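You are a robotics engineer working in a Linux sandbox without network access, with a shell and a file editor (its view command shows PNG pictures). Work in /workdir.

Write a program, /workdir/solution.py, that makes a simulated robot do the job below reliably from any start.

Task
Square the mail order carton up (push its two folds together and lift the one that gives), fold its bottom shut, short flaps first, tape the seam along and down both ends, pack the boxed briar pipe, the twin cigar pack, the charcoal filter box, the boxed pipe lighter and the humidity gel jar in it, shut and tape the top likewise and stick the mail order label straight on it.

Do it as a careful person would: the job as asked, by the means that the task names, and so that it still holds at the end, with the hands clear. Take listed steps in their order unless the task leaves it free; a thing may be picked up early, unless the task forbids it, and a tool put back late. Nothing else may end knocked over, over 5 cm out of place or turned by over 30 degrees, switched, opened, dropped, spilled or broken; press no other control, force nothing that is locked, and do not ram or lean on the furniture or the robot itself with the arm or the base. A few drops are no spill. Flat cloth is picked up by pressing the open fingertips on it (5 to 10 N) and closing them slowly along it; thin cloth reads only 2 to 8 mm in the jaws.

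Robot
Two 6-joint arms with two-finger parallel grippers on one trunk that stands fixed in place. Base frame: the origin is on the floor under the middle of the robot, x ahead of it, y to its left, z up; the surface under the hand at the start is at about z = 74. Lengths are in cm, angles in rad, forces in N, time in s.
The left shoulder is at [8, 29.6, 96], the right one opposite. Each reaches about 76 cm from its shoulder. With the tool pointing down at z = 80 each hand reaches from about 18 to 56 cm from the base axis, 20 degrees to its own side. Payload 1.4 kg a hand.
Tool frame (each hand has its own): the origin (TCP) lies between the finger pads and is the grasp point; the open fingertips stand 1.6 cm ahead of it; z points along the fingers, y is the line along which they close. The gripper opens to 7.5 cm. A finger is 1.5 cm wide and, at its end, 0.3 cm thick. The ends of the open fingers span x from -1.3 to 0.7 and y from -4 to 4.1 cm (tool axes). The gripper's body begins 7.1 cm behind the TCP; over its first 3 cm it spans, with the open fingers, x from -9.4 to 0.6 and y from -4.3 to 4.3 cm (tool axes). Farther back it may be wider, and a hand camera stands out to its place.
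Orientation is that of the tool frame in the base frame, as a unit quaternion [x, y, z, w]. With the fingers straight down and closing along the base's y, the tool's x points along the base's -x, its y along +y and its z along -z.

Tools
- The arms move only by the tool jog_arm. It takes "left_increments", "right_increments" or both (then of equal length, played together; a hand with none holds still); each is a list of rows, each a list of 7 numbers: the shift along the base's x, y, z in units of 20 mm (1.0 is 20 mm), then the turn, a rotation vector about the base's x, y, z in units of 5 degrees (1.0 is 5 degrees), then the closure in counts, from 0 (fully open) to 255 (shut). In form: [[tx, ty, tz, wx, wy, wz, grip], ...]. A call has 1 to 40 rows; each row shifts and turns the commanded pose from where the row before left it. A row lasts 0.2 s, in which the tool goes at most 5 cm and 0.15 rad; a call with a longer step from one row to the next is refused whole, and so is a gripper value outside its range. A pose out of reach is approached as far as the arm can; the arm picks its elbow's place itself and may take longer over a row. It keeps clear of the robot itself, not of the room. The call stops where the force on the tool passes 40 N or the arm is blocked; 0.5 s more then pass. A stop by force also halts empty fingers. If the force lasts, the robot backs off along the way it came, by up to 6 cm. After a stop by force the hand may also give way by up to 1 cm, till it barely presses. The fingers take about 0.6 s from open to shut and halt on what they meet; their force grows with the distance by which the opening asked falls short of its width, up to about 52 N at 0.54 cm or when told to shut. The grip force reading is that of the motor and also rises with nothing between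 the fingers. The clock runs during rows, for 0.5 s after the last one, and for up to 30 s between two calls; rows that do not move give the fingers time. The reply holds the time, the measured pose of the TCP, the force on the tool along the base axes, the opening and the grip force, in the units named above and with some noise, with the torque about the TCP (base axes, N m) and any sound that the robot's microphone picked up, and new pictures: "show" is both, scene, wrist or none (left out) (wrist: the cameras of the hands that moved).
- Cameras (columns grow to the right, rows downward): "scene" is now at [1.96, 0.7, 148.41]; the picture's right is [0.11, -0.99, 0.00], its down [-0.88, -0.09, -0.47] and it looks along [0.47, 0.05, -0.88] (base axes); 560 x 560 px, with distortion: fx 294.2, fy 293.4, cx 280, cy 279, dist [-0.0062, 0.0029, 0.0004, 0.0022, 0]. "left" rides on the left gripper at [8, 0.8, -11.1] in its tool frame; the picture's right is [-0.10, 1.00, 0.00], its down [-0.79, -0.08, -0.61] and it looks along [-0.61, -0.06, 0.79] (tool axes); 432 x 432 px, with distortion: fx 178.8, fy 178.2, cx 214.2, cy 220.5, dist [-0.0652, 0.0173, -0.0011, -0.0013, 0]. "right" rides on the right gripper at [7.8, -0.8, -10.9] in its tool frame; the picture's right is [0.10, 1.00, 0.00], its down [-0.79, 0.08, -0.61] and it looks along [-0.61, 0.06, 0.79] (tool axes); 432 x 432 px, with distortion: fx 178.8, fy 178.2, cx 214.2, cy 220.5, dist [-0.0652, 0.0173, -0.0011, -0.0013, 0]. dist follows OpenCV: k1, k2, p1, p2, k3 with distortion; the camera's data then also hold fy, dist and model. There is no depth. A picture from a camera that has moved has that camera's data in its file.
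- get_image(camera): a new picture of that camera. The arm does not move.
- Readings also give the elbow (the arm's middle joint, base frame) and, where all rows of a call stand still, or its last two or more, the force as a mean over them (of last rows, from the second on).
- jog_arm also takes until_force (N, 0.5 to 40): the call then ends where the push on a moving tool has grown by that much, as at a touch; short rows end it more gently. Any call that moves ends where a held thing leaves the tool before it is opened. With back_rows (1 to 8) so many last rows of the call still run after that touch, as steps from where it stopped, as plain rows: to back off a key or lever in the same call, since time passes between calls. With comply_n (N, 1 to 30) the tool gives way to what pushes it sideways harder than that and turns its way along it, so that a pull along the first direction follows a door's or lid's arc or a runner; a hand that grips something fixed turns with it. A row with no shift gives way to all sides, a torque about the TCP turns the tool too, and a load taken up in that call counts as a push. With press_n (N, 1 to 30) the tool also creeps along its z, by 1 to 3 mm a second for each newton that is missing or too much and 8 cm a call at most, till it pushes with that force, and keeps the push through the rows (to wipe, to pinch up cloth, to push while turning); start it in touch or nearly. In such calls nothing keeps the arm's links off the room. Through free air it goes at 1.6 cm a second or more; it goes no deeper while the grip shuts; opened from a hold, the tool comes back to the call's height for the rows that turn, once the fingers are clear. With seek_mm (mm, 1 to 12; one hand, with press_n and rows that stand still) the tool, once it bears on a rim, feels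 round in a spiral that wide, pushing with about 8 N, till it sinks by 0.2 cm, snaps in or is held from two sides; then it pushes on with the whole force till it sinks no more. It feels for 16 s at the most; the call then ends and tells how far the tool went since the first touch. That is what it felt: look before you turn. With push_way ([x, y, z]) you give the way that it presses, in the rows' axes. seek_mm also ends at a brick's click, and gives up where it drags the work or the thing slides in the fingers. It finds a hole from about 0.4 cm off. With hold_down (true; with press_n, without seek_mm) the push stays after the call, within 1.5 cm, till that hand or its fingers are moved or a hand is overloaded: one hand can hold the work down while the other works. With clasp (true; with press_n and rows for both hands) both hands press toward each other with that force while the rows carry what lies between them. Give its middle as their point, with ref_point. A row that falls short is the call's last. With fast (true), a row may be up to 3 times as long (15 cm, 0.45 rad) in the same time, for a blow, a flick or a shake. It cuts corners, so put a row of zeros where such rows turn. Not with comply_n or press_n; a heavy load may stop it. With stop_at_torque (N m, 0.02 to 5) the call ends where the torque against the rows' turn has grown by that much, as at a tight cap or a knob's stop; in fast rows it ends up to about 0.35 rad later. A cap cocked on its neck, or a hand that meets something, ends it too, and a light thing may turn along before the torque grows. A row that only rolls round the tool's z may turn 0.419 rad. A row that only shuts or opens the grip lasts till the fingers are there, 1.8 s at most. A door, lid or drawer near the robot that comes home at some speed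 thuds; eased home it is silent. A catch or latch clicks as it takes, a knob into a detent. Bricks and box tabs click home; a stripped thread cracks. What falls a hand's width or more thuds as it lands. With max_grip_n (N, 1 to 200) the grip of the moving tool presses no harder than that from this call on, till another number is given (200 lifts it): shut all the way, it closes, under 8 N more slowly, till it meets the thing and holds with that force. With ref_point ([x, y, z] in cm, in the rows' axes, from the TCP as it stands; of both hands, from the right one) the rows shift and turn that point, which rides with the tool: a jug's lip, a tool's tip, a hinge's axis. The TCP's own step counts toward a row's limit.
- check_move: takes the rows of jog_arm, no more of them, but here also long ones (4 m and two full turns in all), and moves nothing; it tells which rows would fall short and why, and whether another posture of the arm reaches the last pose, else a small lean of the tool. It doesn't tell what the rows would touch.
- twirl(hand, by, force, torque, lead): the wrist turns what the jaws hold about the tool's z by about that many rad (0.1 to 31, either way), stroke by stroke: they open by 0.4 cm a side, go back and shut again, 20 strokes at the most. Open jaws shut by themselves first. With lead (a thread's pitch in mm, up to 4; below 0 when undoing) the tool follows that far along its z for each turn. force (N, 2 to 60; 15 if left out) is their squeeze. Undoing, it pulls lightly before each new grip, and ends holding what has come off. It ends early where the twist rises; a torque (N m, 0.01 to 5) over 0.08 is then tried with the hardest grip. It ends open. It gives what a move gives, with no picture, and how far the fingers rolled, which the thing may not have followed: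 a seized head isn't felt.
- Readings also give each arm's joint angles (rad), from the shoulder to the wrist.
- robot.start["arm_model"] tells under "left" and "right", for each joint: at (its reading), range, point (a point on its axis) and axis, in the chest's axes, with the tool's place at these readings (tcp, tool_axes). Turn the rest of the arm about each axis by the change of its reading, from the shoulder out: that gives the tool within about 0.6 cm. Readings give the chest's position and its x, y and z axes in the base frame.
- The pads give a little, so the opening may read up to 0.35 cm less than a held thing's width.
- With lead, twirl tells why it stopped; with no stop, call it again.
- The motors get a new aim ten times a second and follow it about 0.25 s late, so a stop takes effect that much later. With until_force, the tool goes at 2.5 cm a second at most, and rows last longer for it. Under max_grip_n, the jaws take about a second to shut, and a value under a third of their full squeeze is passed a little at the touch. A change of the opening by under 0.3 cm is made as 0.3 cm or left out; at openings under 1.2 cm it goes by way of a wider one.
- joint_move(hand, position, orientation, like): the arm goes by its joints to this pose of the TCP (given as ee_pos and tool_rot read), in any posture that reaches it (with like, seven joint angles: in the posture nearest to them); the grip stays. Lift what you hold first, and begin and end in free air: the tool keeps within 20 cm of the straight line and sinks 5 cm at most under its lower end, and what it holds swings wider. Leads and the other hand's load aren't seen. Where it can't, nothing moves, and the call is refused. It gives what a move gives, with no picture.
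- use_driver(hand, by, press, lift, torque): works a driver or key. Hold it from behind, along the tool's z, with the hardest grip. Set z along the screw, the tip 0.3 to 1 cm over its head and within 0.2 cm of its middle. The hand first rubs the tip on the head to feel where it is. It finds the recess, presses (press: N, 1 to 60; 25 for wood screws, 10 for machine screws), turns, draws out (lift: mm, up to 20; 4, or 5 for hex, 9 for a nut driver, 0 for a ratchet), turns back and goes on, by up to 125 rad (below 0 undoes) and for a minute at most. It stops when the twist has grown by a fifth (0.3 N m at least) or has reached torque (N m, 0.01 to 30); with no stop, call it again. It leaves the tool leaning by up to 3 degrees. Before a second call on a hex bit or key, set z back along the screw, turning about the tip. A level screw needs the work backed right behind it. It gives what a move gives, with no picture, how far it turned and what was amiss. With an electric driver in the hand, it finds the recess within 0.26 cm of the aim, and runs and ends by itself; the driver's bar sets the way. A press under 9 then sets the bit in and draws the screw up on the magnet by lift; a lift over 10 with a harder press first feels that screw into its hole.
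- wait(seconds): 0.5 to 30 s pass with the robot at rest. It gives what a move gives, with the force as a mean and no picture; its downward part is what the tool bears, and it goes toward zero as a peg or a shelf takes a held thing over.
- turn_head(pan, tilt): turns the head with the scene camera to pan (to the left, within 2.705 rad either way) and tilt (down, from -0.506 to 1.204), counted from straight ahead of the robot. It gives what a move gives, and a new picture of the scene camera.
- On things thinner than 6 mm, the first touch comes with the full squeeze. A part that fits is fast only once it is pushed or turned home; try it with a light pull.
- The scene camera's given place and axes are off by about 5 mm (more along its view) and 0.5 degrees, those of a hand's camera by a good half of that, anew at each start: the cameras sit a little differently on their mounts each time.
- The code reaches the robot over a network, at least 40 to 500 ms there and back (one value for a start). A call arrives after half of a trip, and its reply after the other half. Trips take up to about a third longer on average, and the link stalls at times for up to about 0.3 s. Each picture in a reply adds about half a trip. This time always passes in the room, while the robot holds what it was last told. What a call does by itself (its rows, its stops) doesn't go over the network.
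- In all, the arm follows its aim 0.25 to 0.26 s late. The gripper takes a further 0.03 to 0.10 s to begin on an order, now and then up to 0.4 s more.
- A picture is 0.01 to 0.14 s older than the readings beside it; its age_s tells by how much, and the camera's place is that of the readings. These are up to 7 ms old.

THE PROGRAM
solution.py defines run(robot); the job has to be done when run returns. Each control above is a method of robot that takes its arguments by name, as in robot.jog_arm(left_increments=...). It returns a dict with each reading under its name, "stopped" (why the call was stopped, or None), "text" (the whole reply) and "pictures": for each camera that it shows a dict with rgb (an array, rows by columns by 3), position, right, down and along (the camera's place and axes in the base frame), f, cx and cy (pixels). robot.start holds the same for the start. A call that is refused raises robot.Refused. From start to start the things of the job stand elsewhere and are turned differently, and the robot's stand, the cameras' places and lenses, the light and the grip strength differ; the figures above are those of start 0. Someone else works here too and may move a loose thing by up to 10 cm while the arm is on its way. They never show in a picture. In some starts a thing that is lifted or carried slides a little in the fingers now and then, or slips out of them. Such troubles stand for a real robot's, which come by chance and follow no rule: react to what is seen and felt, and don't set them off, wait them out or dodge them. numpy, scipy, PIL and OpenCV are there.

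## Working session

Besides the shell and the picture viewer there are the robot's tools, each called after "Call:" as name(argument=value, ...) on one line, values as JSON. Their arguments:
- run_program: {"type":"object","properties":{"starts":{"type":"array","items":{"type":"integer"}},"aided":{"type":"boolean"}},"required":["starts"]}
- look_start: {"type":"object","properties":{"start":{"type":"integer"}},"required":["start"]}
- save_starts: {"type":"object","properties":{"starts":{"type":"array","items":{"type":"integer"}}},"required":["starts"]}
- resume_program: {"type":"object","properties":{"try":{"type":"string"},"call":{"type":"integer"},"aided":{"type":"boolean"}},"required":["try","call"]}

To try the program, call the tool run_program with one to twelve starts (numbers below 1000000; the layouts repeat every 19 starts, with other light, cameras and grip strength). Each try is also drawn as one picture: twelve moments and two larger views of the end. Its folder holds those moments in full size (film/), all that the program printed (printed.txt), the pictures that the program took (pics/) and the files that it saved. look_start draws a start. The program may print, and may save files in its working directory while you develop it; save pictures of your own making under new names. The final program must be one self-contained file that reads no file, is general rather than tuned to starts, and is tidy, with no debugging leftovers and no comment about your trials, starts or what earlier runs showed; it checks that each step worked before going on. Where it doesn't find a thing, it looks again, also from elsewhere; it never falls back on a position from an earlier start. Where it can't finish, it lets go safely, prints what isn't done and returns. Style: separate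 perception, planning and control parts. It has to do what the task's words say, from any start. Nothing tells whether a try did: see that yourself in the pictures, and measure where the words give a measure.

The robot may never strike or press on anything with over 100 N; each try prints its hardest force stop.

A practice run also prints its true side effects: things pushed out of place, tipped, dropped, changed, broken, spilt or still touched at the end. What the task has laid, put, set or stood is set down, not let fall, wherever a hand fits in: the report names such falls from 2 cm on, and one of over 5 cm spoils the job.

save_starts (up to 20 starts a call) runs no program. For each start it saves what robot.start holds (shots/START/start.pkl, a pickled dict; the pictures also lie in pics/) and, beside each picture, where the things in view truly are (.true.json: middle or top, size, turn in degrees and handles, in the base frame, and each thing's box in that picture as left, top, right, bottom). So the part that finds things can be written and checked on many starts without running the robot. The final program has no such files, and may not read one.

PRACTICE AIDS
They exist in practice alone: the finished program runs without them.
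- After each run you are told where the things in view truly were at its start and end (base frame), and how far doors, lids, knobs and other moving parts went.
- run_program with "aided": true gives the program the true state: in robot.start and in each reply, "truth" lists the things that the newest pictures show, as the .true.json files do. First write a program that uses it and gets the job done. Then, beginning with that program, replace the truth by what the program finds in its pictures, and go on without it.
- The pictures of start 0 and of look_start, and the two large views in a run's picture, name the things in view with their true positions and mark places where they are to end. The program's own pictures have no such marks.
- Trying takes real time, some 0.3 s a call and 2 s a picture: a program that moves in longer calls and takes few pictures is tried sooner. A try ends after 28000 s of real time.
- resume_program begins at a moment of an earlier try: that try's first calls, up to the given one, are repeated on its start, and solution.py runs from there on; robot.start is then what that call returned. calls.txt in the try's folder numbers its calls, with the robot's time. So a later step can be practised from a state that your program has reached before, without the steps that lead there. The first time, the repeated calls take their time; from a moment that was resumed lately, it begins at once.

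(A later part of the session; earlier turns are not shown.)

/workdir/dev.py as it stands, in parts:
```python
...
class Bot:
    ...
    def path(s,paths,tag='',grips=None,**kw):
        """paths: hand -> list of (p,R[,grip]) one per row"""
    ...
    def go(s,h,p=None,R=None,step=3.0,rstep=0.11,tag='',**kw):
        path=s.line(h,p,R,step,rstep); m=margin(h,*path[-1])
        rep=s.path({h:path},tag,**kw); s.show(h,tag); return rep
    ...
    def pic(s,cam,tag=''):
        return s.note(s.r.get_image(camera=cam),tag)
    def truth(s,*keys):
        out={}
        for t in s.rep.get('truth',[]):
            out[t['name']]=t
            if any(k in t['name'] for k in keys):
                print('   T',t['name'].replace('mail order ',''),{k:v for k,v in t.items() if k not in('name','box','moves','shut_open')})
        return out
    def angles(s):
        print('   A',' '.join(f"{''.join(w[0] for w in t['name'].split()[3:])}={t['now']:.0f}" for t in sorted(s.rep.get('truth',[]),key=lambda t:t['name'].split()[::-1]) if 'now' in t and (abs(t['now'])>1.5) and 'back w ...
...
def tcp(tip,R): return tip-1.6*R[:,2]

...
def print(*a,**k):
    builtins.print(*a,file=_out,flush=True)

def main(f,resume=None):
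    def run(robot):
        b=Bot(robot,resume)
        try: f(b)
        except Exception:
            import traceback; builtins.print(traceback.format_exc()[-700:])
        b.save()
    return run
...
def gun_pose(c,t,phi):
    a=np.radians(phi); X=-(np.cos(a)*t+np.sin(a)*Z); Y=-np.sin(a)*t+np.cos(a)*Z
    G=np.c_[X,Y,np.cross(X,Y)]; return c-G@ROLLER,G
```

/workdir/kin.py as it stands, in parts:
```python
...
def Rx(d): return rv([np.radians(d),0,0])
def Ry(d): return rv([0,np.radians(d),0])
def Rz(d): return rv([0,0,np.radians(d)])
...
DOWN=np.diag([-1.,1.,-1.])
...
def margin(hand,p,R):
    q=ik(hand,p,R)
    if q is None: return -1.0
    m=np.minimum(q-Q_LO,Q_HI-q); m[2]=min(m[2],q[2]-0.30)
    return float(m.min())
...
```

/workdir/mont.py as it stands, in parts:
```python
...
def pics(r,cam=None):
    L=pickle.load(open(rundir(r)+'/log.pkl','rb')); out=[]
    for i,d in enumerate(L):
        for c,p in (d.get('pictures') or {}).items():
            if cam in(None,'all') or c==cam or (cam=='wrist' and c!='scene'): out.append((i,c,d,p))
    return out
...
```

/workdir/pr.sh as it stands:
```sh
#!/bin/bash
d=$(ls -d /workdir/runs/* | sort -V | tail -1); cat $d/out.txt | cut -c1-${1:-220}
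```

View /workdir/start0/pics/000_scene.png

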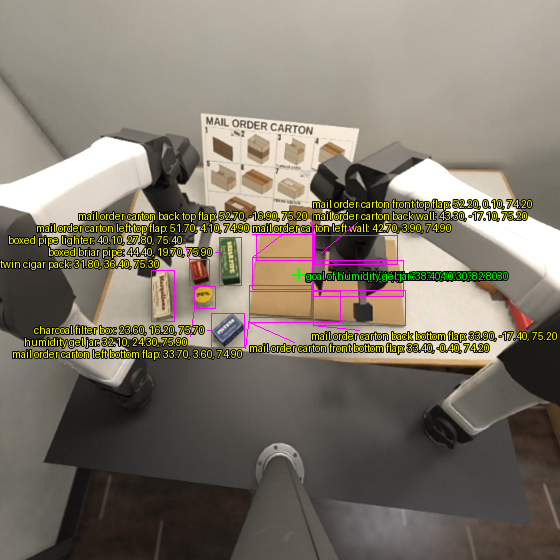

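```bash
cd /workdir; cat runs/010_start9/out.txt | cut -c1-250; ls runs/010_start9 runs/010_start9/film; cat runs/010_start9/calls.txt | cut -c1-150; ls v; cat search1.py
```

```text
   T red tape gun {'centre': [32.0, -47.0, 76.9], 'size': [30.7, 12.5, 5.8], 'yaw': 2.0, 'tilt': 0, 'foot_top_z': [74.0, 79.8], 'handles': [[22.7, -49.1, 76.9]]}
#1          t=4.2 l pos [39.78 11.11 85.39] err [-0.22  0.08  0.16] rerr [ 0.48 -0.32  0.12] F [1.6 0.5 0.2] w 0.0 38.3 
#1          t=4.2 r pos [ 21.49 -49.06  84.28] err [-0.08  0.01  0.29] rerr [-0.4   0.31 -0.09] F [0.6 2.5 1.5] w 7.5 0.1 
#2          t=6.7 l pos [40.37 10.03 76.03] err [0.37 0.   1.8 ] rerr [-1.58 -0.39  0.26] F [-2.9  4.1  9.5] w 0.0 39.5 
#3          t=8.6 r pos [ 26.16 -48.93  76.34] err [ 0.1  -0.02  0.14] rerr [-0.12 -0.27  0.22] F [-0.6 -1.   2.6] w 7.5 0.2 
#4 jaw      t=10.8 r pos [ 26.17 -48.91  76.25] err [ 0.11 -0.    0.05] rerr [-0.14 -0.13 -0.14] F [-1.4 -0.3  1.5] w 2.18 52.7 
   T red tape gun {'centre': [32.0, -46.3, 76.9], 'size': [30.7, 12.5, 5.8], 'yaw': 0.0, 'tilt': 0, 'foot_top_z': [74.0, 79.8], 'handles': [[22.7, -48.1, 76.9]]}
#5          t=12.8 r pos [ 24.63 -47.86  81.  ] err [-1.43  1.05 -1.2 ] rerr [ 2.04  3.8  -0.13] F [ 0.2  1.3 -6.9] w 2.18 52.6 
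   T red tape gun {'centre': [30.4, -45.2, 81.3], 'size': [30.7, 12.5, 5.8], 'yaw': 1.0, 'tilt': 4, 'foot_top_z': [77.1, 85.4], 'handles': [[21.1, -47.1, 81.9]]}
#6          t=15.2 r pos [ 30.37 -45.34  92.52] err [-1.69  0.57 -1.68] rerr [1.75 4.71 0.03] F [ 0.6 -1.4 -5.9] w 2.18 52.5 
!! margin  right 17 18 0.01 [ 39.1   -8.07 103.15] [ 0.21 -0.08  2.33 -0.02  0.78  2.05]
#7          t=19.5 r pos [ 38.5   -8.62 100.61] err [-0.6  -0.55 -2.54] rerr [-2.01  6.6  -0.97] F [ 2.  -0.9 -2.7] w 2.18 53.2 
   T red tape gun {'centre': [42.6, -11.3, 94.5], 'size': [30.7, 12.5, 5.8], 'yaw': -38.0, 'tilt': 80, 'foot_top_z': [77.7, 111.4], 'handles': [[37.9, -8.7, 102.4]]}
runs/010_start9:
calls.txt
film
film.png
log.pkl
out.txt
pics
printed.txt
solution.py

runs/010_start9/film:
00_0s.png
01_0s.png
02_7s.png
03_7s.png
04_7s.png
05_13s.png
06_13s.png
07_20s.png
08_20s.png
09_20s.png
10_20s.png
11_20s.png
1 4.2 s jog_arm
2 6.7 s jog_arm
3 8.6 s jog_arm
4 10.8 s jog_arm
5 12.8 s jog_arm
6 15.2 s jog_arm
7 19.5 s jog_arm
a.png
b.png
c.png
from kin import *
import itertools
Z=np.array([0,0,1.])
ROLLER=np.array([14.15,-5.1,0]); 
def gun_pose(c,t,phi):
    a=np.radians(phi); X=-(np.cos(a)*t+np.sin(a)*Z); Y=-np.sin(a)*t+np.cos(a)*Z
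    G=np.c_[X,Y,np.cross(X,Y)]; return c-G@ROLLER,G
def tool(o,G,alpha,gx=-6.5,flip=False):
    Rg=Ry(-alpha)@DOWN
    if flip: Rg=Rg@Rz(180)
    return o+G@[gx,-1.8,0],G@Rg
def evalu(cx,cy,tdeg,alpha,phi0=75,phi1=20,flip=False,verbose=False):
    t=Rz(tdeg)@[1,0,0]; worst=9; clear=99
    for top in (84.1,92.6):
        C=np.array([cx,cy,top])
        for s,dz,phi in ((-13.7,-5,phi0),(-12.5,1.2,phi0-5),(0,1.2,(phi0+phi1)/2),(12.5,1.2,phi1+5),(13.7,-5,phi1),(15,-7,phi1+25)):
            o,G=gun_pose(C+s*t+dz*Z,t,phi); p,R=tool(o,G,alpha,flip=flip)
            m=margin('right',p,R); worst=min(worst,m)
            if m<0 and not verbose: return -1,0
            pts=[o+G@[-15.4,-1.8,0],p+R@[8,0,-12],p+R@[-4.4,0,-17]]
            for q in pts: clear=min(clear,max(q[0]-16,0) if q[2]<95 else 99,np.hypot(q[0]-6,q[1]+30)-8, np.hypot(q[0],q[1])-6)
            if verbose: print(top,s,p.round(1),ik('right',p,R))
    return worst,clear
if __name__=='__main__':
  np.set_printoptions(precision=2,suppress=True)
  for flip in (False,True):
    for phi0,phi1 in((75,25),(95,20)):
      res=[]
      for cx,cy,td,al in itertools.product((36,42,48),(-14,-7,0,7),range(60,260,15),(0,15,30,45)):
        w,c=evalu(cx,cy,td,al,phi0,phi1,flip)
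        if w>0 and c>1: res.append((round(w,2),round(c,1),cx,cy,td,al))
      res.sort(reverse=True); print(flip,phi0,len(res)); 
      for r in res[:12]: print('  ',*r)
```

View /workdir/runs/010_start9/film.png

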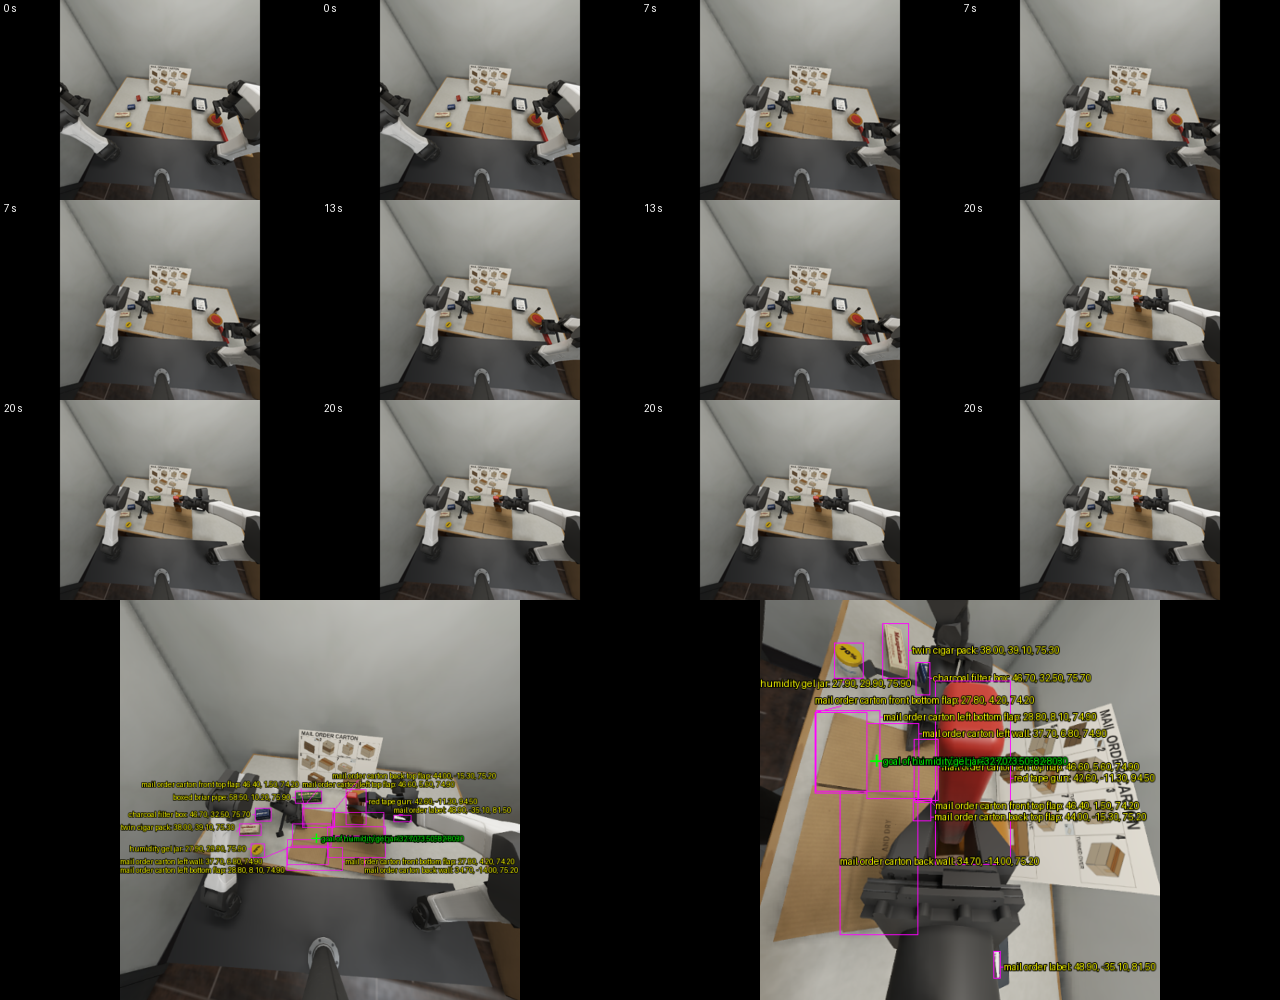

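```bash
cd /workdir; cat > /tmp/s.py <<'E'
import sys; sys.path.insert(0,'/workdir')
from dev import *
import builtins
Rg=Ry(-30)@DOWN; pg=np.array([-6.0,-1.7,-0.7])
for td in range(0,360,15):
    t=Rz(td)@[1,0,0]; row=[]
    for phi in (0,20,40,60,80,100,120,140):
        o,G=gun_pose(np.array([38,-14,77.]),t,phi); row.append(margin('right',o+G@pg,G@Rg))
    builtins.print(td,np.array(row))
E
python3 /tmp/s.py; python3 - <<'E'
import sys; sys.path.insert(0,'/workdir')
from mont import *
P=pics('10','all'); print([(i,c) for i,c,d,p in P])
E
python3 mont.py 10 all 3 1 - 5:
```

```text
0 [-1.   -1.   -1.   -1.   -0.75 -0.39 -0.21 -0.11]
15 [-1.   -1.   -1.   -1.   -0.44 -0.13  0.06  0.18]
30 [-1.   -1.   -1.   -0.74 -0.14  0.19  0.43  0.43]
45 [-1.   -1.   -1.   -0.24  0.24  0.48  0.4   0.07]
60 [-1.   -1.   -0.41  0.23  0.24  0.18  0.04 -1.49]
75 [-1.   -0.6  -0.   -0.18 -0.3  -0.35 -0.32 -1.16]
90 [-1.   -0.26 -0.58 -0.69 -0.72 -0.69 -0.6  -0.42]
105 [-0.15 -0.93 -1.02 -1.08 -1.02 -0.94 -0.83 -0.65]
120 [-0.44 -0.34 -0.65 -0.8  -0.9  -0.99 -1.08 -0.96]
135 [-0.8  -0.18 -0.41 -0.57 -0.66 -0.72 -0.75 -0.73]
150 [-1.26 -0.93 -0.21 -0.33 -0.39 -0.38 -0.32 -0.19]
165 [-2.72 -2.85 -0.16 -0.02 -0.01  0.04  0.12 -0.26]
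180 [-2.67 -1.44  0.01  0.46  0.48  0.42 -0.16 -1.  ]
195 [ 0.14  0.16  0.29  0.42  0.37 -0.06 -1.   -1.  ]
210 [ 0.13  0.23  0.25  0.17 -0.05 -0.51 -1.   -1.  ]
225 [-0.16 -0.09 -0.1  -0.18 -0.39 -1.   -1.   -1.  ]
240 [-0.45 -0.37 -0.37 -0.45 -0.71 -1.   -1.   -1.  ]
255 [-0.84 -0.68 -0.65 -0.74 -1.   -1.   -1.   -1.  ]
270 [-1. -1. -1. -1. -1. -1. -1. -1.]
285 [-1. -1. -1. -1. -1. -1. -1. -1.]
300 [-1. -1. -1. -1. -1. -1. -1. -1.]
315 [-1. -1. -1. -1. -1. -1. -1. -1.]
330 [-1.   -1.   -1.   -1.   -1.   -1.   -0.78 -0.77]
345 [-1.   -1.   -1.   -1.   -1.   -0.63 -0.46 -0.39]
[(0, 'scene'), (0, 'right'), (0, 'left'), (1, 'right'), (1, 'left'), (3, 'right'), (4, 'right'), (5, 'scene'), (5, 'right'), (7, 'scene'), (7, 'right')]
(1120, 1680, 3)
```

View /workdir/v/a.png

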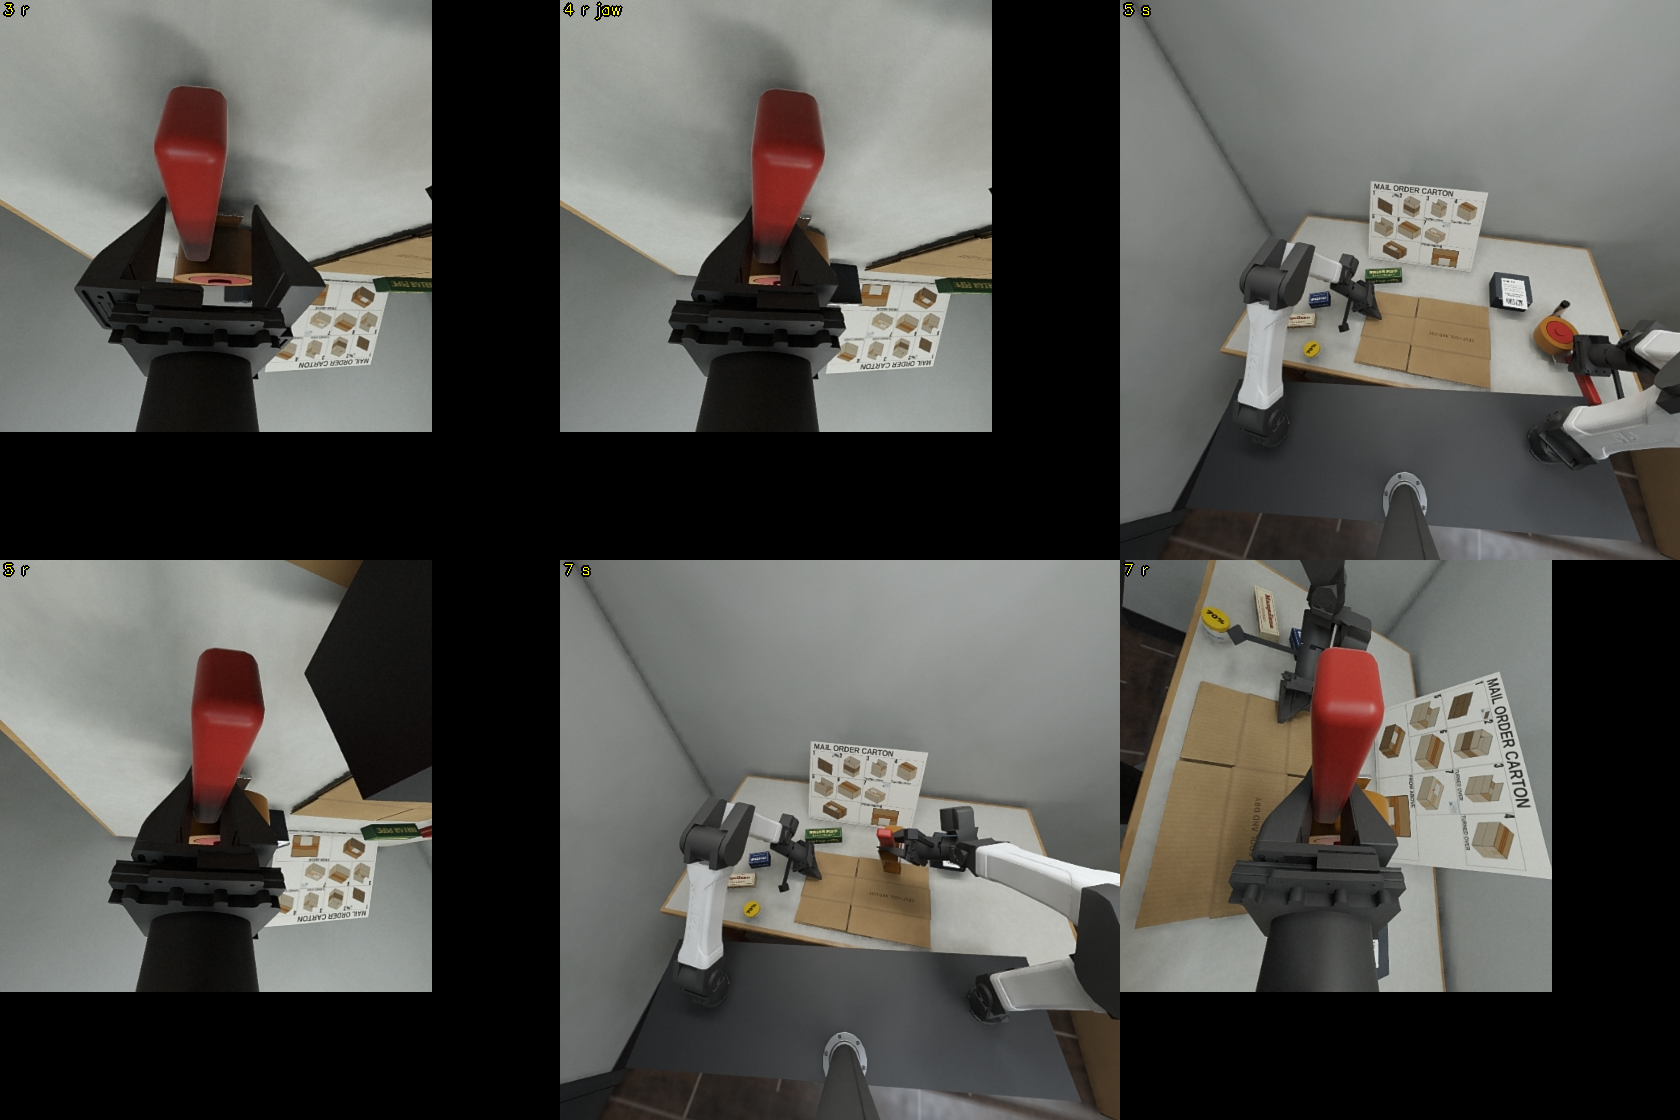

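```bash
cd /workdir; cat > solution.py <<'E'
import sys; sys.path.insert(0,'/workdir')
from dev import *
def f(b):
    Rg=Ry(-30)@DOWN; pg=np.array([-6.0,-1.7,-0.7])
    t=Rz(185)@[1,0,0]
    def tool(c,phi): o,G=gun_pose(np.array(c,float),t,phi); return o+G@pg,G@Rg
    RL=Rz(-25)@Rx(-45)@DOWN
    b.go('left',tcp(np.array([40,6,82.]),RL),RL)
    b.go('right',*tool([49,-15,85],55))
    b.go('left',tcp(np.array([43,1,80.]),RL),RL); b.go('left',tcp(np.array([43,1,72.5]),RL),RL,step=1.5)
    def look(tag):
        b.pic('left',tag); g=b.truth().get('red tape gun'); print('   gun',g and (g['centre'],g['tilt'],g['foot_top_z']),[k for k in b.truth() if 'tape' in k]); b.angles()
    look('above')
    for z in (82,80,78,76):
        b.go('right',*tool([49,-15,z],55),step=1); look(f'z{z}')
    c=np.array([49,-15,76.])
    for k in range(1,5):
        b.go('right',*tool(c+t*4*k,55),step=1); look(f'draw{k}'); 
    print(b.last['text'])
    b.pic('scene')
    c=c+t*16
    for dz in (4,8,12):
        b.go('right',*tool(c+Z*dz,55),step=1); look(f'up{dz}')
    b.pic('scene')
run=main(f,(10,7))
E
```

```text
(no output)
```

Call:
resume_program(try="runs/010_start9", call=7, aided=true)

```text
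start 9: the program ran to its end; ended at 46 s after 29 calls; force stops 0; side effects: wc carton left top is still touched; wc carton back bottom is still touched; wc gun is still touched; picture: runs/011_start9/film.png
truly, at the start (base frame, cm): mail order carton middle [37.0, 3.4, 74.2], turned -98.0 degrees; boxed briar pipe middle [58.5, 10.2, 75.9], turned -84.0 degrees; mail order carton inside top [32.6, 4.0, 82.8], turned -98.0 degrees; twin cigar pack middle [38.0, 39.1, 75.3], turned -84.0 degrees; charcoal filter box middle [46.7, 32.5, 75.7], turned 101.0 degrees; boxed pipe lighter middle [58.4, 27.5, 75.4], turned 21.0 degrees; humidity gel jar middle [27.9, 29.9, 75.9], turned -30.0 degrees; mail order label middle [48.9, -35.1, 81.5], turned -98.0 degrees; red tape gun middle [32.0, -47.0, 76.9], turned 2.0 degrees; label feeder middle [51.5, -35.4, 77.7], turned -98.0 degrees; mail order carton right wall middle [34.2, -17.4, 74.5], turned to 2.0 degrees (shut 90.0, open 0.0); mail order carton right bottom flap middle [25.2, -16.2, 74.5], turned to -0.0 degrees (shut 90.0, open 0.0); mail order carton back wall middle [34.7, -13.4, 75.2], turned to 178.0 degrees (shut 90.0, open 0.0); mail order carton back bottom flap middle [25.4, -12.1, 75.2], turned to 0.0 degrees (shut 90.0, open 0.0); mail order carton back top flap middle [44.0, -14.7, 75.2], turned to 0.0 degrees (shut 90.0, open 0.0)
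truly, at the end (base frame, cm): boxed briar pipe middle [58.5, 10.2, 75.9], turned -84.0 degrees; mail order carton inside top [30.7, 9.6, 82.8], turned -129.0 degrees; twin cigar pack middle [38.0, 39.1, 75.3], turned -84.0 degrees; boxed pipe lighter middle [58.4, 27.5, 75.4], turned 21.0 degrees; humidity gel jar middle [27.9, 29.9, 75.9], turned -30.0 degrees; mail order label middle [48.9, -35.1, 81.5], turned -98.0 degrees; mail order carton left top flap middle [43.7, 4.2, 74.8], turned to 0.4 degrees (shut 90.0, open 0.0); mail order carton front top flap middle [41.4, 0.9, 74.2], turned to -0.0 degrees (shut 90.0, open 0.0); red tape gun middle [28.4, -17.7, 99.5], turned -12.0 degrees; mail order carton left wall middle [36.7, 9.9, 74.9], turned to 2.0 degrees (shut 90.0, open 0.0); mail order carton back top flap middle [30.7, -12.3, 75.1], turned to 0.4 degrees (shut 90.0, open 0.0); mail order carton left bottom flap middle [29.8, 15.6, 74.9], turned to 0.0 degrees (shut 90.0, open 0.0); mail order carton front bottom flap middle [26.9, 12.7, 74.2], turned to 0.0 degrees (shut 90.0, open 0.0); mail order carton back wall middle [23.4, -6.3, 75.2], turned to 178.0 degrees (shut 90.0, open 0.0); mail order carton back bottom flap middle [16.2, -0.4, 75.2], turned to 0.0 degrees (shut 90.0, open 0.0); carton leaflet middle [75.2, -4.4, 87.3], turned -98.0 degrees
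truly, parts that move: mail order carton right wall turns from 90 (shut) to 0 (open) degrees: 2 at the start, 2 to 2 on the way, 2 at the end; mail order carton right bottom flap turns from 90 (shut) to 0 (open) degrees: -0 at the start, -0 to -0 on the way, -0 at the end; mail order carton back wall turns from 90 (shut) to 0 (open) degrees: 178 at the start, 178 to 178 on the way, 178 at the end; mail order carton back bottom flap turns from 90 (shut) to 0 (open) degrees: 0 at the start, 0 to 0 on the way, 0 at the end; mail order carton back top flap turns from 90 (shut) to 0 (open) degrees: 0 at the start, 0 to 0.4 on the way, 0.4 at the end; mail order carton left wall turns from 90 (shut) to 0 (open) degrees: 2 at the start, 2 to 2 on the way, 2 at the end; mail order carton left top flap turns from 90 (shut) to 0 (open) degrees: 0 at the start, 0 to 0.4 on the way, 0.4 at the end; mail order carton left bottom flap turns from 90 (shut) to 0 (open) degrees: 0 at the start, 0 to 0 on the way, 0 at the end
```

```bash
cd /workdir; ./pr.sh 200; python3 mont.py last left 4 0.9 - -12:
```

```text
#8          t=21.6 l pos [40.42  7.4  83.27] err [-0.06  0.37  0.14] rerr [ 0.38 -0.46  0.28] F [-8.3  1.1  1.2] w 0.0 38.4 
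#9          t=23.0 r pos [ 39.71 -15.2  101.35] err [-0.49 -0.13 -2.11] rerr [-3.23  4.79 -1.46] F [-4.7  3.1 -5.8] w 2.18 53.0 
#10          t=24.3 l pos [43.72  2.35 81.19] err [0.24 0.32 0.06] rerr [ 0.11 -1.01  0.02] F [-9.   3.3  2.1] w 0.0 39.1 
#11          t=26.0 l pos [43.74  1.73 76.18] err [ 0.26 -0.3   2.55] rerr [-1.92  0.56  0.57] F [0.8 1.2 6. ] w 0.0 38.7 
   gun ([44.4, -16.4, 95.7], 80, [78.9, 112.5]) ['red tape gun']
   A lw=2 []
#13          t=27.7 r pos [ 39.93 -15.22  98.79] err [-0.27 -0.15 -1.67] rerr [-3.2   4.39 -1.59] F [-2.2  0.8 -1.8] w 2.18 53.3 
   gun ([44.7, -16.4, 93.1], 80, [76.4, 109.9]) ['red tape gun']
   A lw=2 []
#15          t=29.1 r pos [ 39.92 -15.24  96.96] err [-0.28 -0.17 -1.5 ] rerr [-3.27  4.17 -1.44] F [ 1.   0.1 -2.1] w 2.18 53.3 
   gun ([44.7, -16.4, 91.4], 80, [74.6, 108.1]) ['red tape gun']
   A lw=2 []
#17          t=30.5 r pos [ 40.44 -15.22  96.12] err [ 0.24 -0.15 -0.34] rerr [-2.25 -0.02 -0.6 ] F [0.8 0.2 0.2] w 2.18 53.0 
   gun ([45.6, -16.1, 90.9], 81, [74.3, 107.5]) ['red tape gun']
   A lw=2 []
#19          t=32.0 r pos [ 40.49 -15.19  94.81] err [ 0.29 -0.12  0.35] rerr [-1.39 -1.85 -0.16] F [-1.3  0.2  3.8] w 2.18 53.5 
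   gun ([45.9, -16.0, 89.8], 82, [73.3, 106.3]) ['red tape gun']
   A lw=2 []
#21          t=33.8 r pos [ 37.07 -15.36  94.35] err [ 0.85  0.06 -0.11] rerr [-1.24 -4.88  0.59] F [ 4.6 -0.2 -2.6] w 2.18 52.7 
   gun ([42.7, -16.2, 89.6], 82, [73.3, 105.9]) ['red tape gun']
   A lw=2 []
#23          t=35.6 r pos [ 33.03 -15.89  94.32] err [ 0.8  -0.13 -0.14] rerr [-1.6  -4.57  0.45] F [ 5.1 -0.5 -1.4] w 2.18 53.4 
   gun ([38.6, -16.7, 89.6], 82, [73.3, 105.9]) ['red tape gun']
   A lw=2 []
#25          t=37.5 r pos [ 29.14 -16.35  94.19] err [ 0.89 -0.24 -0.27] rerr [-1.72 -4.87  0.55] F [ 1.2  3.4 -0.9] w 2.18 53.0 
   gun ([34.7, -17.2, 89.6], 81, [73.3, 105.8]) ['red tape gun']
   A lw=2 []
#27          t=39.5 r pos [ 24.99 -16.65  94.31] err [ 0.73 -0.19 -0.15] rerr [-1.98 -4.18  0.48] F [ 5.2 -2.1 -1.8] w 2.18 53.0 
   gun ([30.4, -17.6, 89.6], 81, [73.3, 105.9]) ['red tape gun']
   A lw=2 []
clock: 39.5
left_ee_pos: [43.86, 1.46, 76.1]
left_tool_rot: [0.196, 0.893, -0.397, -0.078]
left_force: [-2.4, 1.3, 4.7]
left_moment: [-0.05, 0.1, -0.03]
left_grip_width: 0.0
left_grip_force: 38.7
left_joint angles: [0.387, 1.267, 0.0, 0.915, 0.986, 0.737, -0.056]
left_elbow: [31.2, 19.7, 103.91]
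right_ee_pos: [24.99, -16.65, 94.31]
right_tool_rot: [0.428, 0.727, 0.517, -0.144]
right_force: [5.2, -2.1, -1.8]
right_moment: [-0.09, -0.29, -0.02]
right_grip_width: 2.18
right_grip_force: 53.0
right_joint angles: [-0.185, -0.169, 0.0, 2.681, 0.468, 0.443, 0.983]
right_elbow: [3.6, -29.49, 121.99]
right joints allow a turn about the tool's z of: [1.047, -3.491]
chest position: [0.01, 0.01, 95.98]
chest axes: [[1.0, 0.0, 0.0], [0.0, 1.0, 0.0], [0.0, 0.0, 1.0]]
head pan, tilt: [0.047, 0.932]
#30          t=41.6 r pos [ 23.51 -16.52  97.04] err [-0.75 -0.06 -1.42] rerr [-1.83  3.73 -0.11] F [ 0.8 -0.9 -5.9] w 2.18 52.7 
   gun ([28.1, -17.7, 91.5], 81, [74.8, 108.2]) ['red tape gun']
   A lw=2 []
#32          t=43.5 r pos [ 23.7  -16.55 100.97] err [-0.56 -0.09 -1.49] rerr [-1.86  3.79 -0.38] F [ 0.6 -0.2 -5.5] w 2.18 53.3 
   gun ([28.3, -17.7, 95.4], 81, [78.7, 112.2]) ['red tape gun']
   A lw=2 []
#34          t=45.3 r pos [ 23.84 -16.6  105.05] err [-0.42 -0.14 -1.41] rerr [-1.77  4.22 -0.4 ] F [-0.8  0.8 -6. ] w 2.18 53.1 
   gun ([28.4, -17.7, 99.5], 82, [82.7, 116.2]) ['red tape gun']
   A lw=2 []
(1167, 1556, 3)
```

View /workdir/v/a.png

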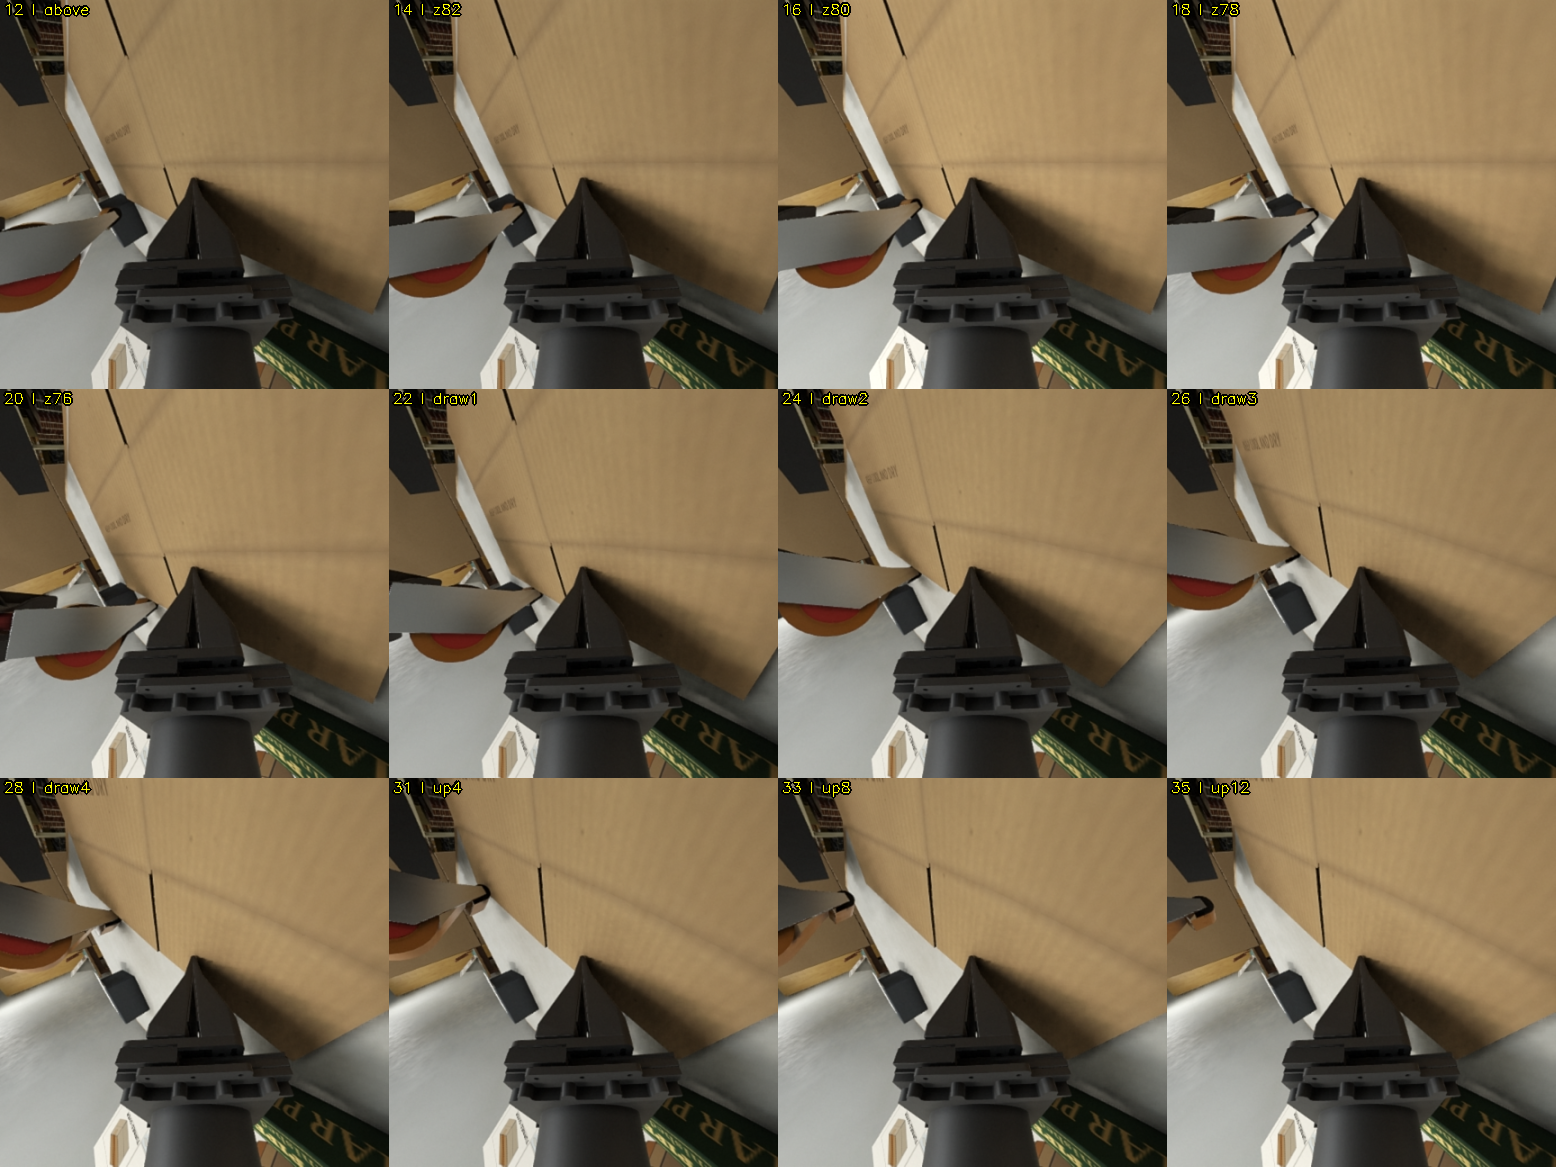

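```bash
cd /workdir; cat > solution.py <<'E'
import sys; sys.path.insert(0,'/workdir')
from dev import *
def f(b):
    Rg=Ry(-30)@DOWN; pg=np.array([-6.0,-1.7,-0.7])
    t=Rz(185)@[1,0,0]
    def tool(c,phi): o,G=gun_pose(np.array(c,float),t,phi); return o+G@pg,G@Rg
    RL=Rz(-25)@Rx(-45)@DOWN
    b.go('left',tcp(np.array([40,6,82.]),RL),RL)
    b.go('right',*tool([44,-12,85],55))
    b.go('left',tcp(np.array([44,-1,80.]),RL),RL); b.go('left',tcp(np.array([44,-1,71.]),RL),RL,step=1.5)
    def look(tag):
        b.pic('left',tag); g=b.truth().get('red tape gun'); print('   gun',g and (g['centre'],g['tilt'],g['foot_top_z']),[k for k in b.truth() if 'tape' in k])
    for z in (80,77,75):
        b.go('right',*tool([44,-12,z],55),step=1); look(f'z{z}')
    c=np.array([44,-12,75.])
    for k in range(1,5):
        b.go('right',*tool(c+t*4*k,55),step=1); look(f'draw{k}'); 
    b.pic('scene')
    c=c+t*16
    for dz in (4,8,12):
        b.go('right',*tool(c+Z*dz,55),step=1); look(f'up{dz}')
    b.pic('scene')
run=main(f,(10,7))
E
```

```text
(no output)
```

Call:
resume_program(try="runs/010_start9", call=7, aided=true)

```text
start 9: the program ran to its end; ended at 45 s after 26 calls; force stops 0; side effects: wc carton left top is still touched; wc gun is still touched; picture: runs/012_start9/film.png
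truly, at the start (base frame, cm): mail order carton middle [37.0, 3.4, 74.2], turned -98.0 degrees; boxed briar pipe middle [58.5, 10.2, 75.9], turned -84.0 degrees; mail order carton inside top [32.6, 4.0, 82.8], turned -98.0 degrees; twin cigar pack middle [38.0, 39.1, 75.3], turned -84.0 degrees; charcoal filter box middle [46.7, 32.5, 75.7], turned 101.0 degrees; boxed pipe lighter middle [58.4, 27.5, 75.4], turned 21.0 degrees; humidity gel jar middle [27.9, 29.9, 75.9], turned -30.0 degrees; mail order label middle [48.9, -35.1, 81.5], turned -98.0 degrees; red tape gun middle [32.0, -47.0, 76.9], turned 2.0 degrees; label feeder middle [51.5, -35.4, 77.7], turned -98.0 degrees; mail order carton right wall middle [34.2, -17.4, 74.5], turned to 2.0 degrees (shut 90.0, open 0.0); mail order carton right bottom flap middle [25.2, -16.2, 74.5], turned to -0.0 degrees (shut 90.0, open 0.0); mail order carton back wall middle [34.7, -13.4, 75.2], turned to 178.0 degrees (shut 90.0, open 0.0); mail order carton back bottom flap middle [25.4, -12.1, 75.2], turned to 0.0 degrees (shut 90.0, open 0.0); mail order carton back top flap middle [44.0, -14.7, 75.2], turned to 0.0 degrees (shut 90.0, open 0.0)
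truly, at the end (base frame, cm): boxed briar pipe middle [58.5, 10.2, 75.9], turned -84.0 degrees; mail order carton inside top [32.8, 2.6, 82.8], turned -99.0 degrees; twin cigar pack middle [38.0, 39.1, 75.3], turned -84.0 degrees; boxed pipe lighter middle [58.4, 27.5, 75.4], turned 21.0 degrees; humidity gel jar middle [27.9, 29.9, 75.9], turned -30.0 degrees; mail order label middle [48.9, -35.1, 81.5], turned -98.0 degrees; mail order carton front top flap middle [46.5, 0.4, 74.2], turned to -0.0 degrees (shut 90.0, open 0.0); mail order carton left top flap middle [46.8, 4.5, 74.8], turned to 0.4 degrees (shut 90.0, open 0.0); red tape gun middle [23.8, -15.2, 98.1], turned -15.0 degrees; mail order carton left wall middle [37.9, 5.8, 74.9], turned to 2.0 degrees (shut 90.0, open 0.0); mail order carton back top flap middle [43.9, -16.3, 75.1], turned to 0.4 degrees (shut 90.0, open 0.0); mail order carton front bottom flap middle [28.0, 3.3, 74.2], turned to 0.0 degrees (shut 90.0, open 0.0); mail order carton left bottom flap middle [29.0, 7.2, 74.9], turned to 0.0 degrees (shut 90.0, open 0.0); mail order carton back wall middle [34.6, -14.9, 75.2], turned to 178.0 degrees (shut 90.0, open 0.0); mail order carton back bottom flap middle [25.4, -13.5, 75.1], turned to 0.4 degrees (shut 90.0, open 0.0); carton leaflet middle [75.2, -4.4, 87.3], turned -98.0 degrees
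truly, parts that move: mail order carton right wall turns from 90 (shut) to 0 (open) degrees: 2 at the start, 2 to 2 on the way, 2 at the end; mail order carton right bottom flap turns from 90 (shut) to 0 (open) degrees: -0 at the start, -0 to -0 on the way, -0 at the end; mail order carton back wall turns from 90 (shut) to 0 (open) degrees: 178 at the start, 178 to 178 on the way, 178 at the end; mail order carton back bottom flap turns from 90 (shut) to 0 (open) degrees: 0 at the start, 0 to 0.4 on the way, 0.4 at the end; mail order carton back top flap turns from 90 (shut) to 0 (open) degrees: 0 at the start, 0 to 0.5 on the way, 0.4 at the end; mail order carton left wall turns from 90 (shut) to 0 (open) degrees: 2 at the start, 2 to 2 on the way, 2 at the end; mail order carton left top flap turns from 90 (shut) to 0 (open) degrees: 0 at the start, 0 to 0.4 on the way, 0.4 at the end; mail order carton front top flap turns from 90 (shut) to 0 (open) degrees: 0 at the start, 0 to 0 on the way, -0 at the end
```

```bash
cd /workdir; ./pr.sh 200; python3 mont.py last left 4 0.9 - -10:
```

```text
#8          t=21.6 l pos [40.42  7.4  83.27] err [-0.06  0.37  0.14] rerr [ 0.38 -0.46  0.28] F [-8.3  1.1  1.2] w 0.0 38.4 
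#9          t=22.9 r pos [ 34.66 -12.16 101.49] err [-0.54 -0.09 -1.97] rerr [-3.    4.85 -1.95] F [-3.1  2.  -5.4] w 2.18 53.0 
#10          t=24.2 l pos [44.77  0.31 81.14] err [0.29 0.28 0.01] rerr [-0.02 -1.09  0.07] F [-9.6  3.9  1.9] w 0.0 39.1 
#11          t=26.1 l pos [44.88 -0.71 76.09] err [ 0.4  -0.74  3.96] rerr [-3.93  1.25  0.84] F [-6.3  3.7  9.4] w 0.0 38.7 
#12          t=27.9 r pos [ 34.86 -12.15  97.  ] err [-0.34 -0.08 -1.46] rerr [-2.96  4.17 -1.95] F [ 1.5 -0.2 -1.3] w 2.18 52.8 
   gun ([39.8, -13.5, 91.4], 80, [74.6, 108.1]) ['red tape gun']
#14          t=29.6 r pos [ 35.59 -11.98  96.03] err [0.39 0.09 0.57] rerr [-0.53 -2.11 -0.56] F [0.4 0.2 3. ] w 2.18 53.3 
   gun ([41.1, -12.9, 91.0], 83, [74.6, 107.5]) ['red tape gun']
#16          t=31.0 r pos [ 35.75 -11.93  95.25] err [0.55 0.14 1.79] rerr [ 0.95 -6.28  1.09] F [-0.8  0.2  7.1] w 2.18 53.0 
   gun ([41.7, -12.5, 90.7], 84, [74.6, 106.8]) ['red tape gun']
#18          t=32.9 r pos [ 32.11 -12.23  94.88] err [0.89 0.19 1.42] rerr [ 0.76 -8.31  1.66] F [2.3 1.2 3.5] w 2.18 53.5 
   gun ([38.2, -12.8, 90.5], 84, [74.6, 106.4]) ['red tape gun']
#20          t=34.7 r pos [ 28.29 -12.47  94.78] err [1.06 0.29 1.32] rerr [ 0.77 -8.85  1.74] F [2.  1.1 1.9] w 2.18 52.9 
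   gun ([34.4, -13.1, 90.5], 84, [74.7, 106.3]) ['red tape gun']
#22          t=36.8 r pos [ 24.34 -13.02  94.75] err [1.09 0.09 1.29] rerr [ 0.77 -8.85  1.74] F [2.8 0.5 3.1] w 2.18 53.2 
   gun ([30.5, -13.7, 90.5], 84, [74.7, 106.3]) ['red tape gun']
#24          t=38.8 r pos [ 20.23 -13.43  94.77] err [0.97 0.03 1.31] rerr [ 0.65 -8.88  1.89] F [1.8 1.9 2.7] w 2.18 52.4 
   gun ([26.3, -14.2, 90.5], 84, [74.7, 106.3]) ['red tape gun']
#27          t=41.0 r pos [ 18.65 -13.44  96.73] err [-0.61  0.02 -0.73] rerr [-0.44  1.62  0.01] F [ 0.5 -0.1 -4.3] w 2.18 53.6 
   gun ([23.9, -14.7, 91.3], 83, [74.7, 107.9]) ['red tape gun']
#29          t=42.8 r pos [ 18.68 -13.6   99.84] err [-0.58 -0.14 -1.62] rerr [-1.84  5.09 -1.08] F [ 0.3  1.2 -7.8] w 2.18 53.1 
   gun ([23.5, -15.1, 94.1], 82, [77.3, 110.9]) ['red tape gun']
#31          t=44.6 r pos [ 18.92 -13.65 103.8 ] err [-0.34 -0.19 -1.66] rerr [-1.95  4.72 -1.14] F [-0.7 -0.6 -6.6] w 2.18 52.7 
   gun ([23.8, -15.2, 98.1], 81, [81.3, 114.8]) ['red tape gun']
(1167, 1556, 3)
```

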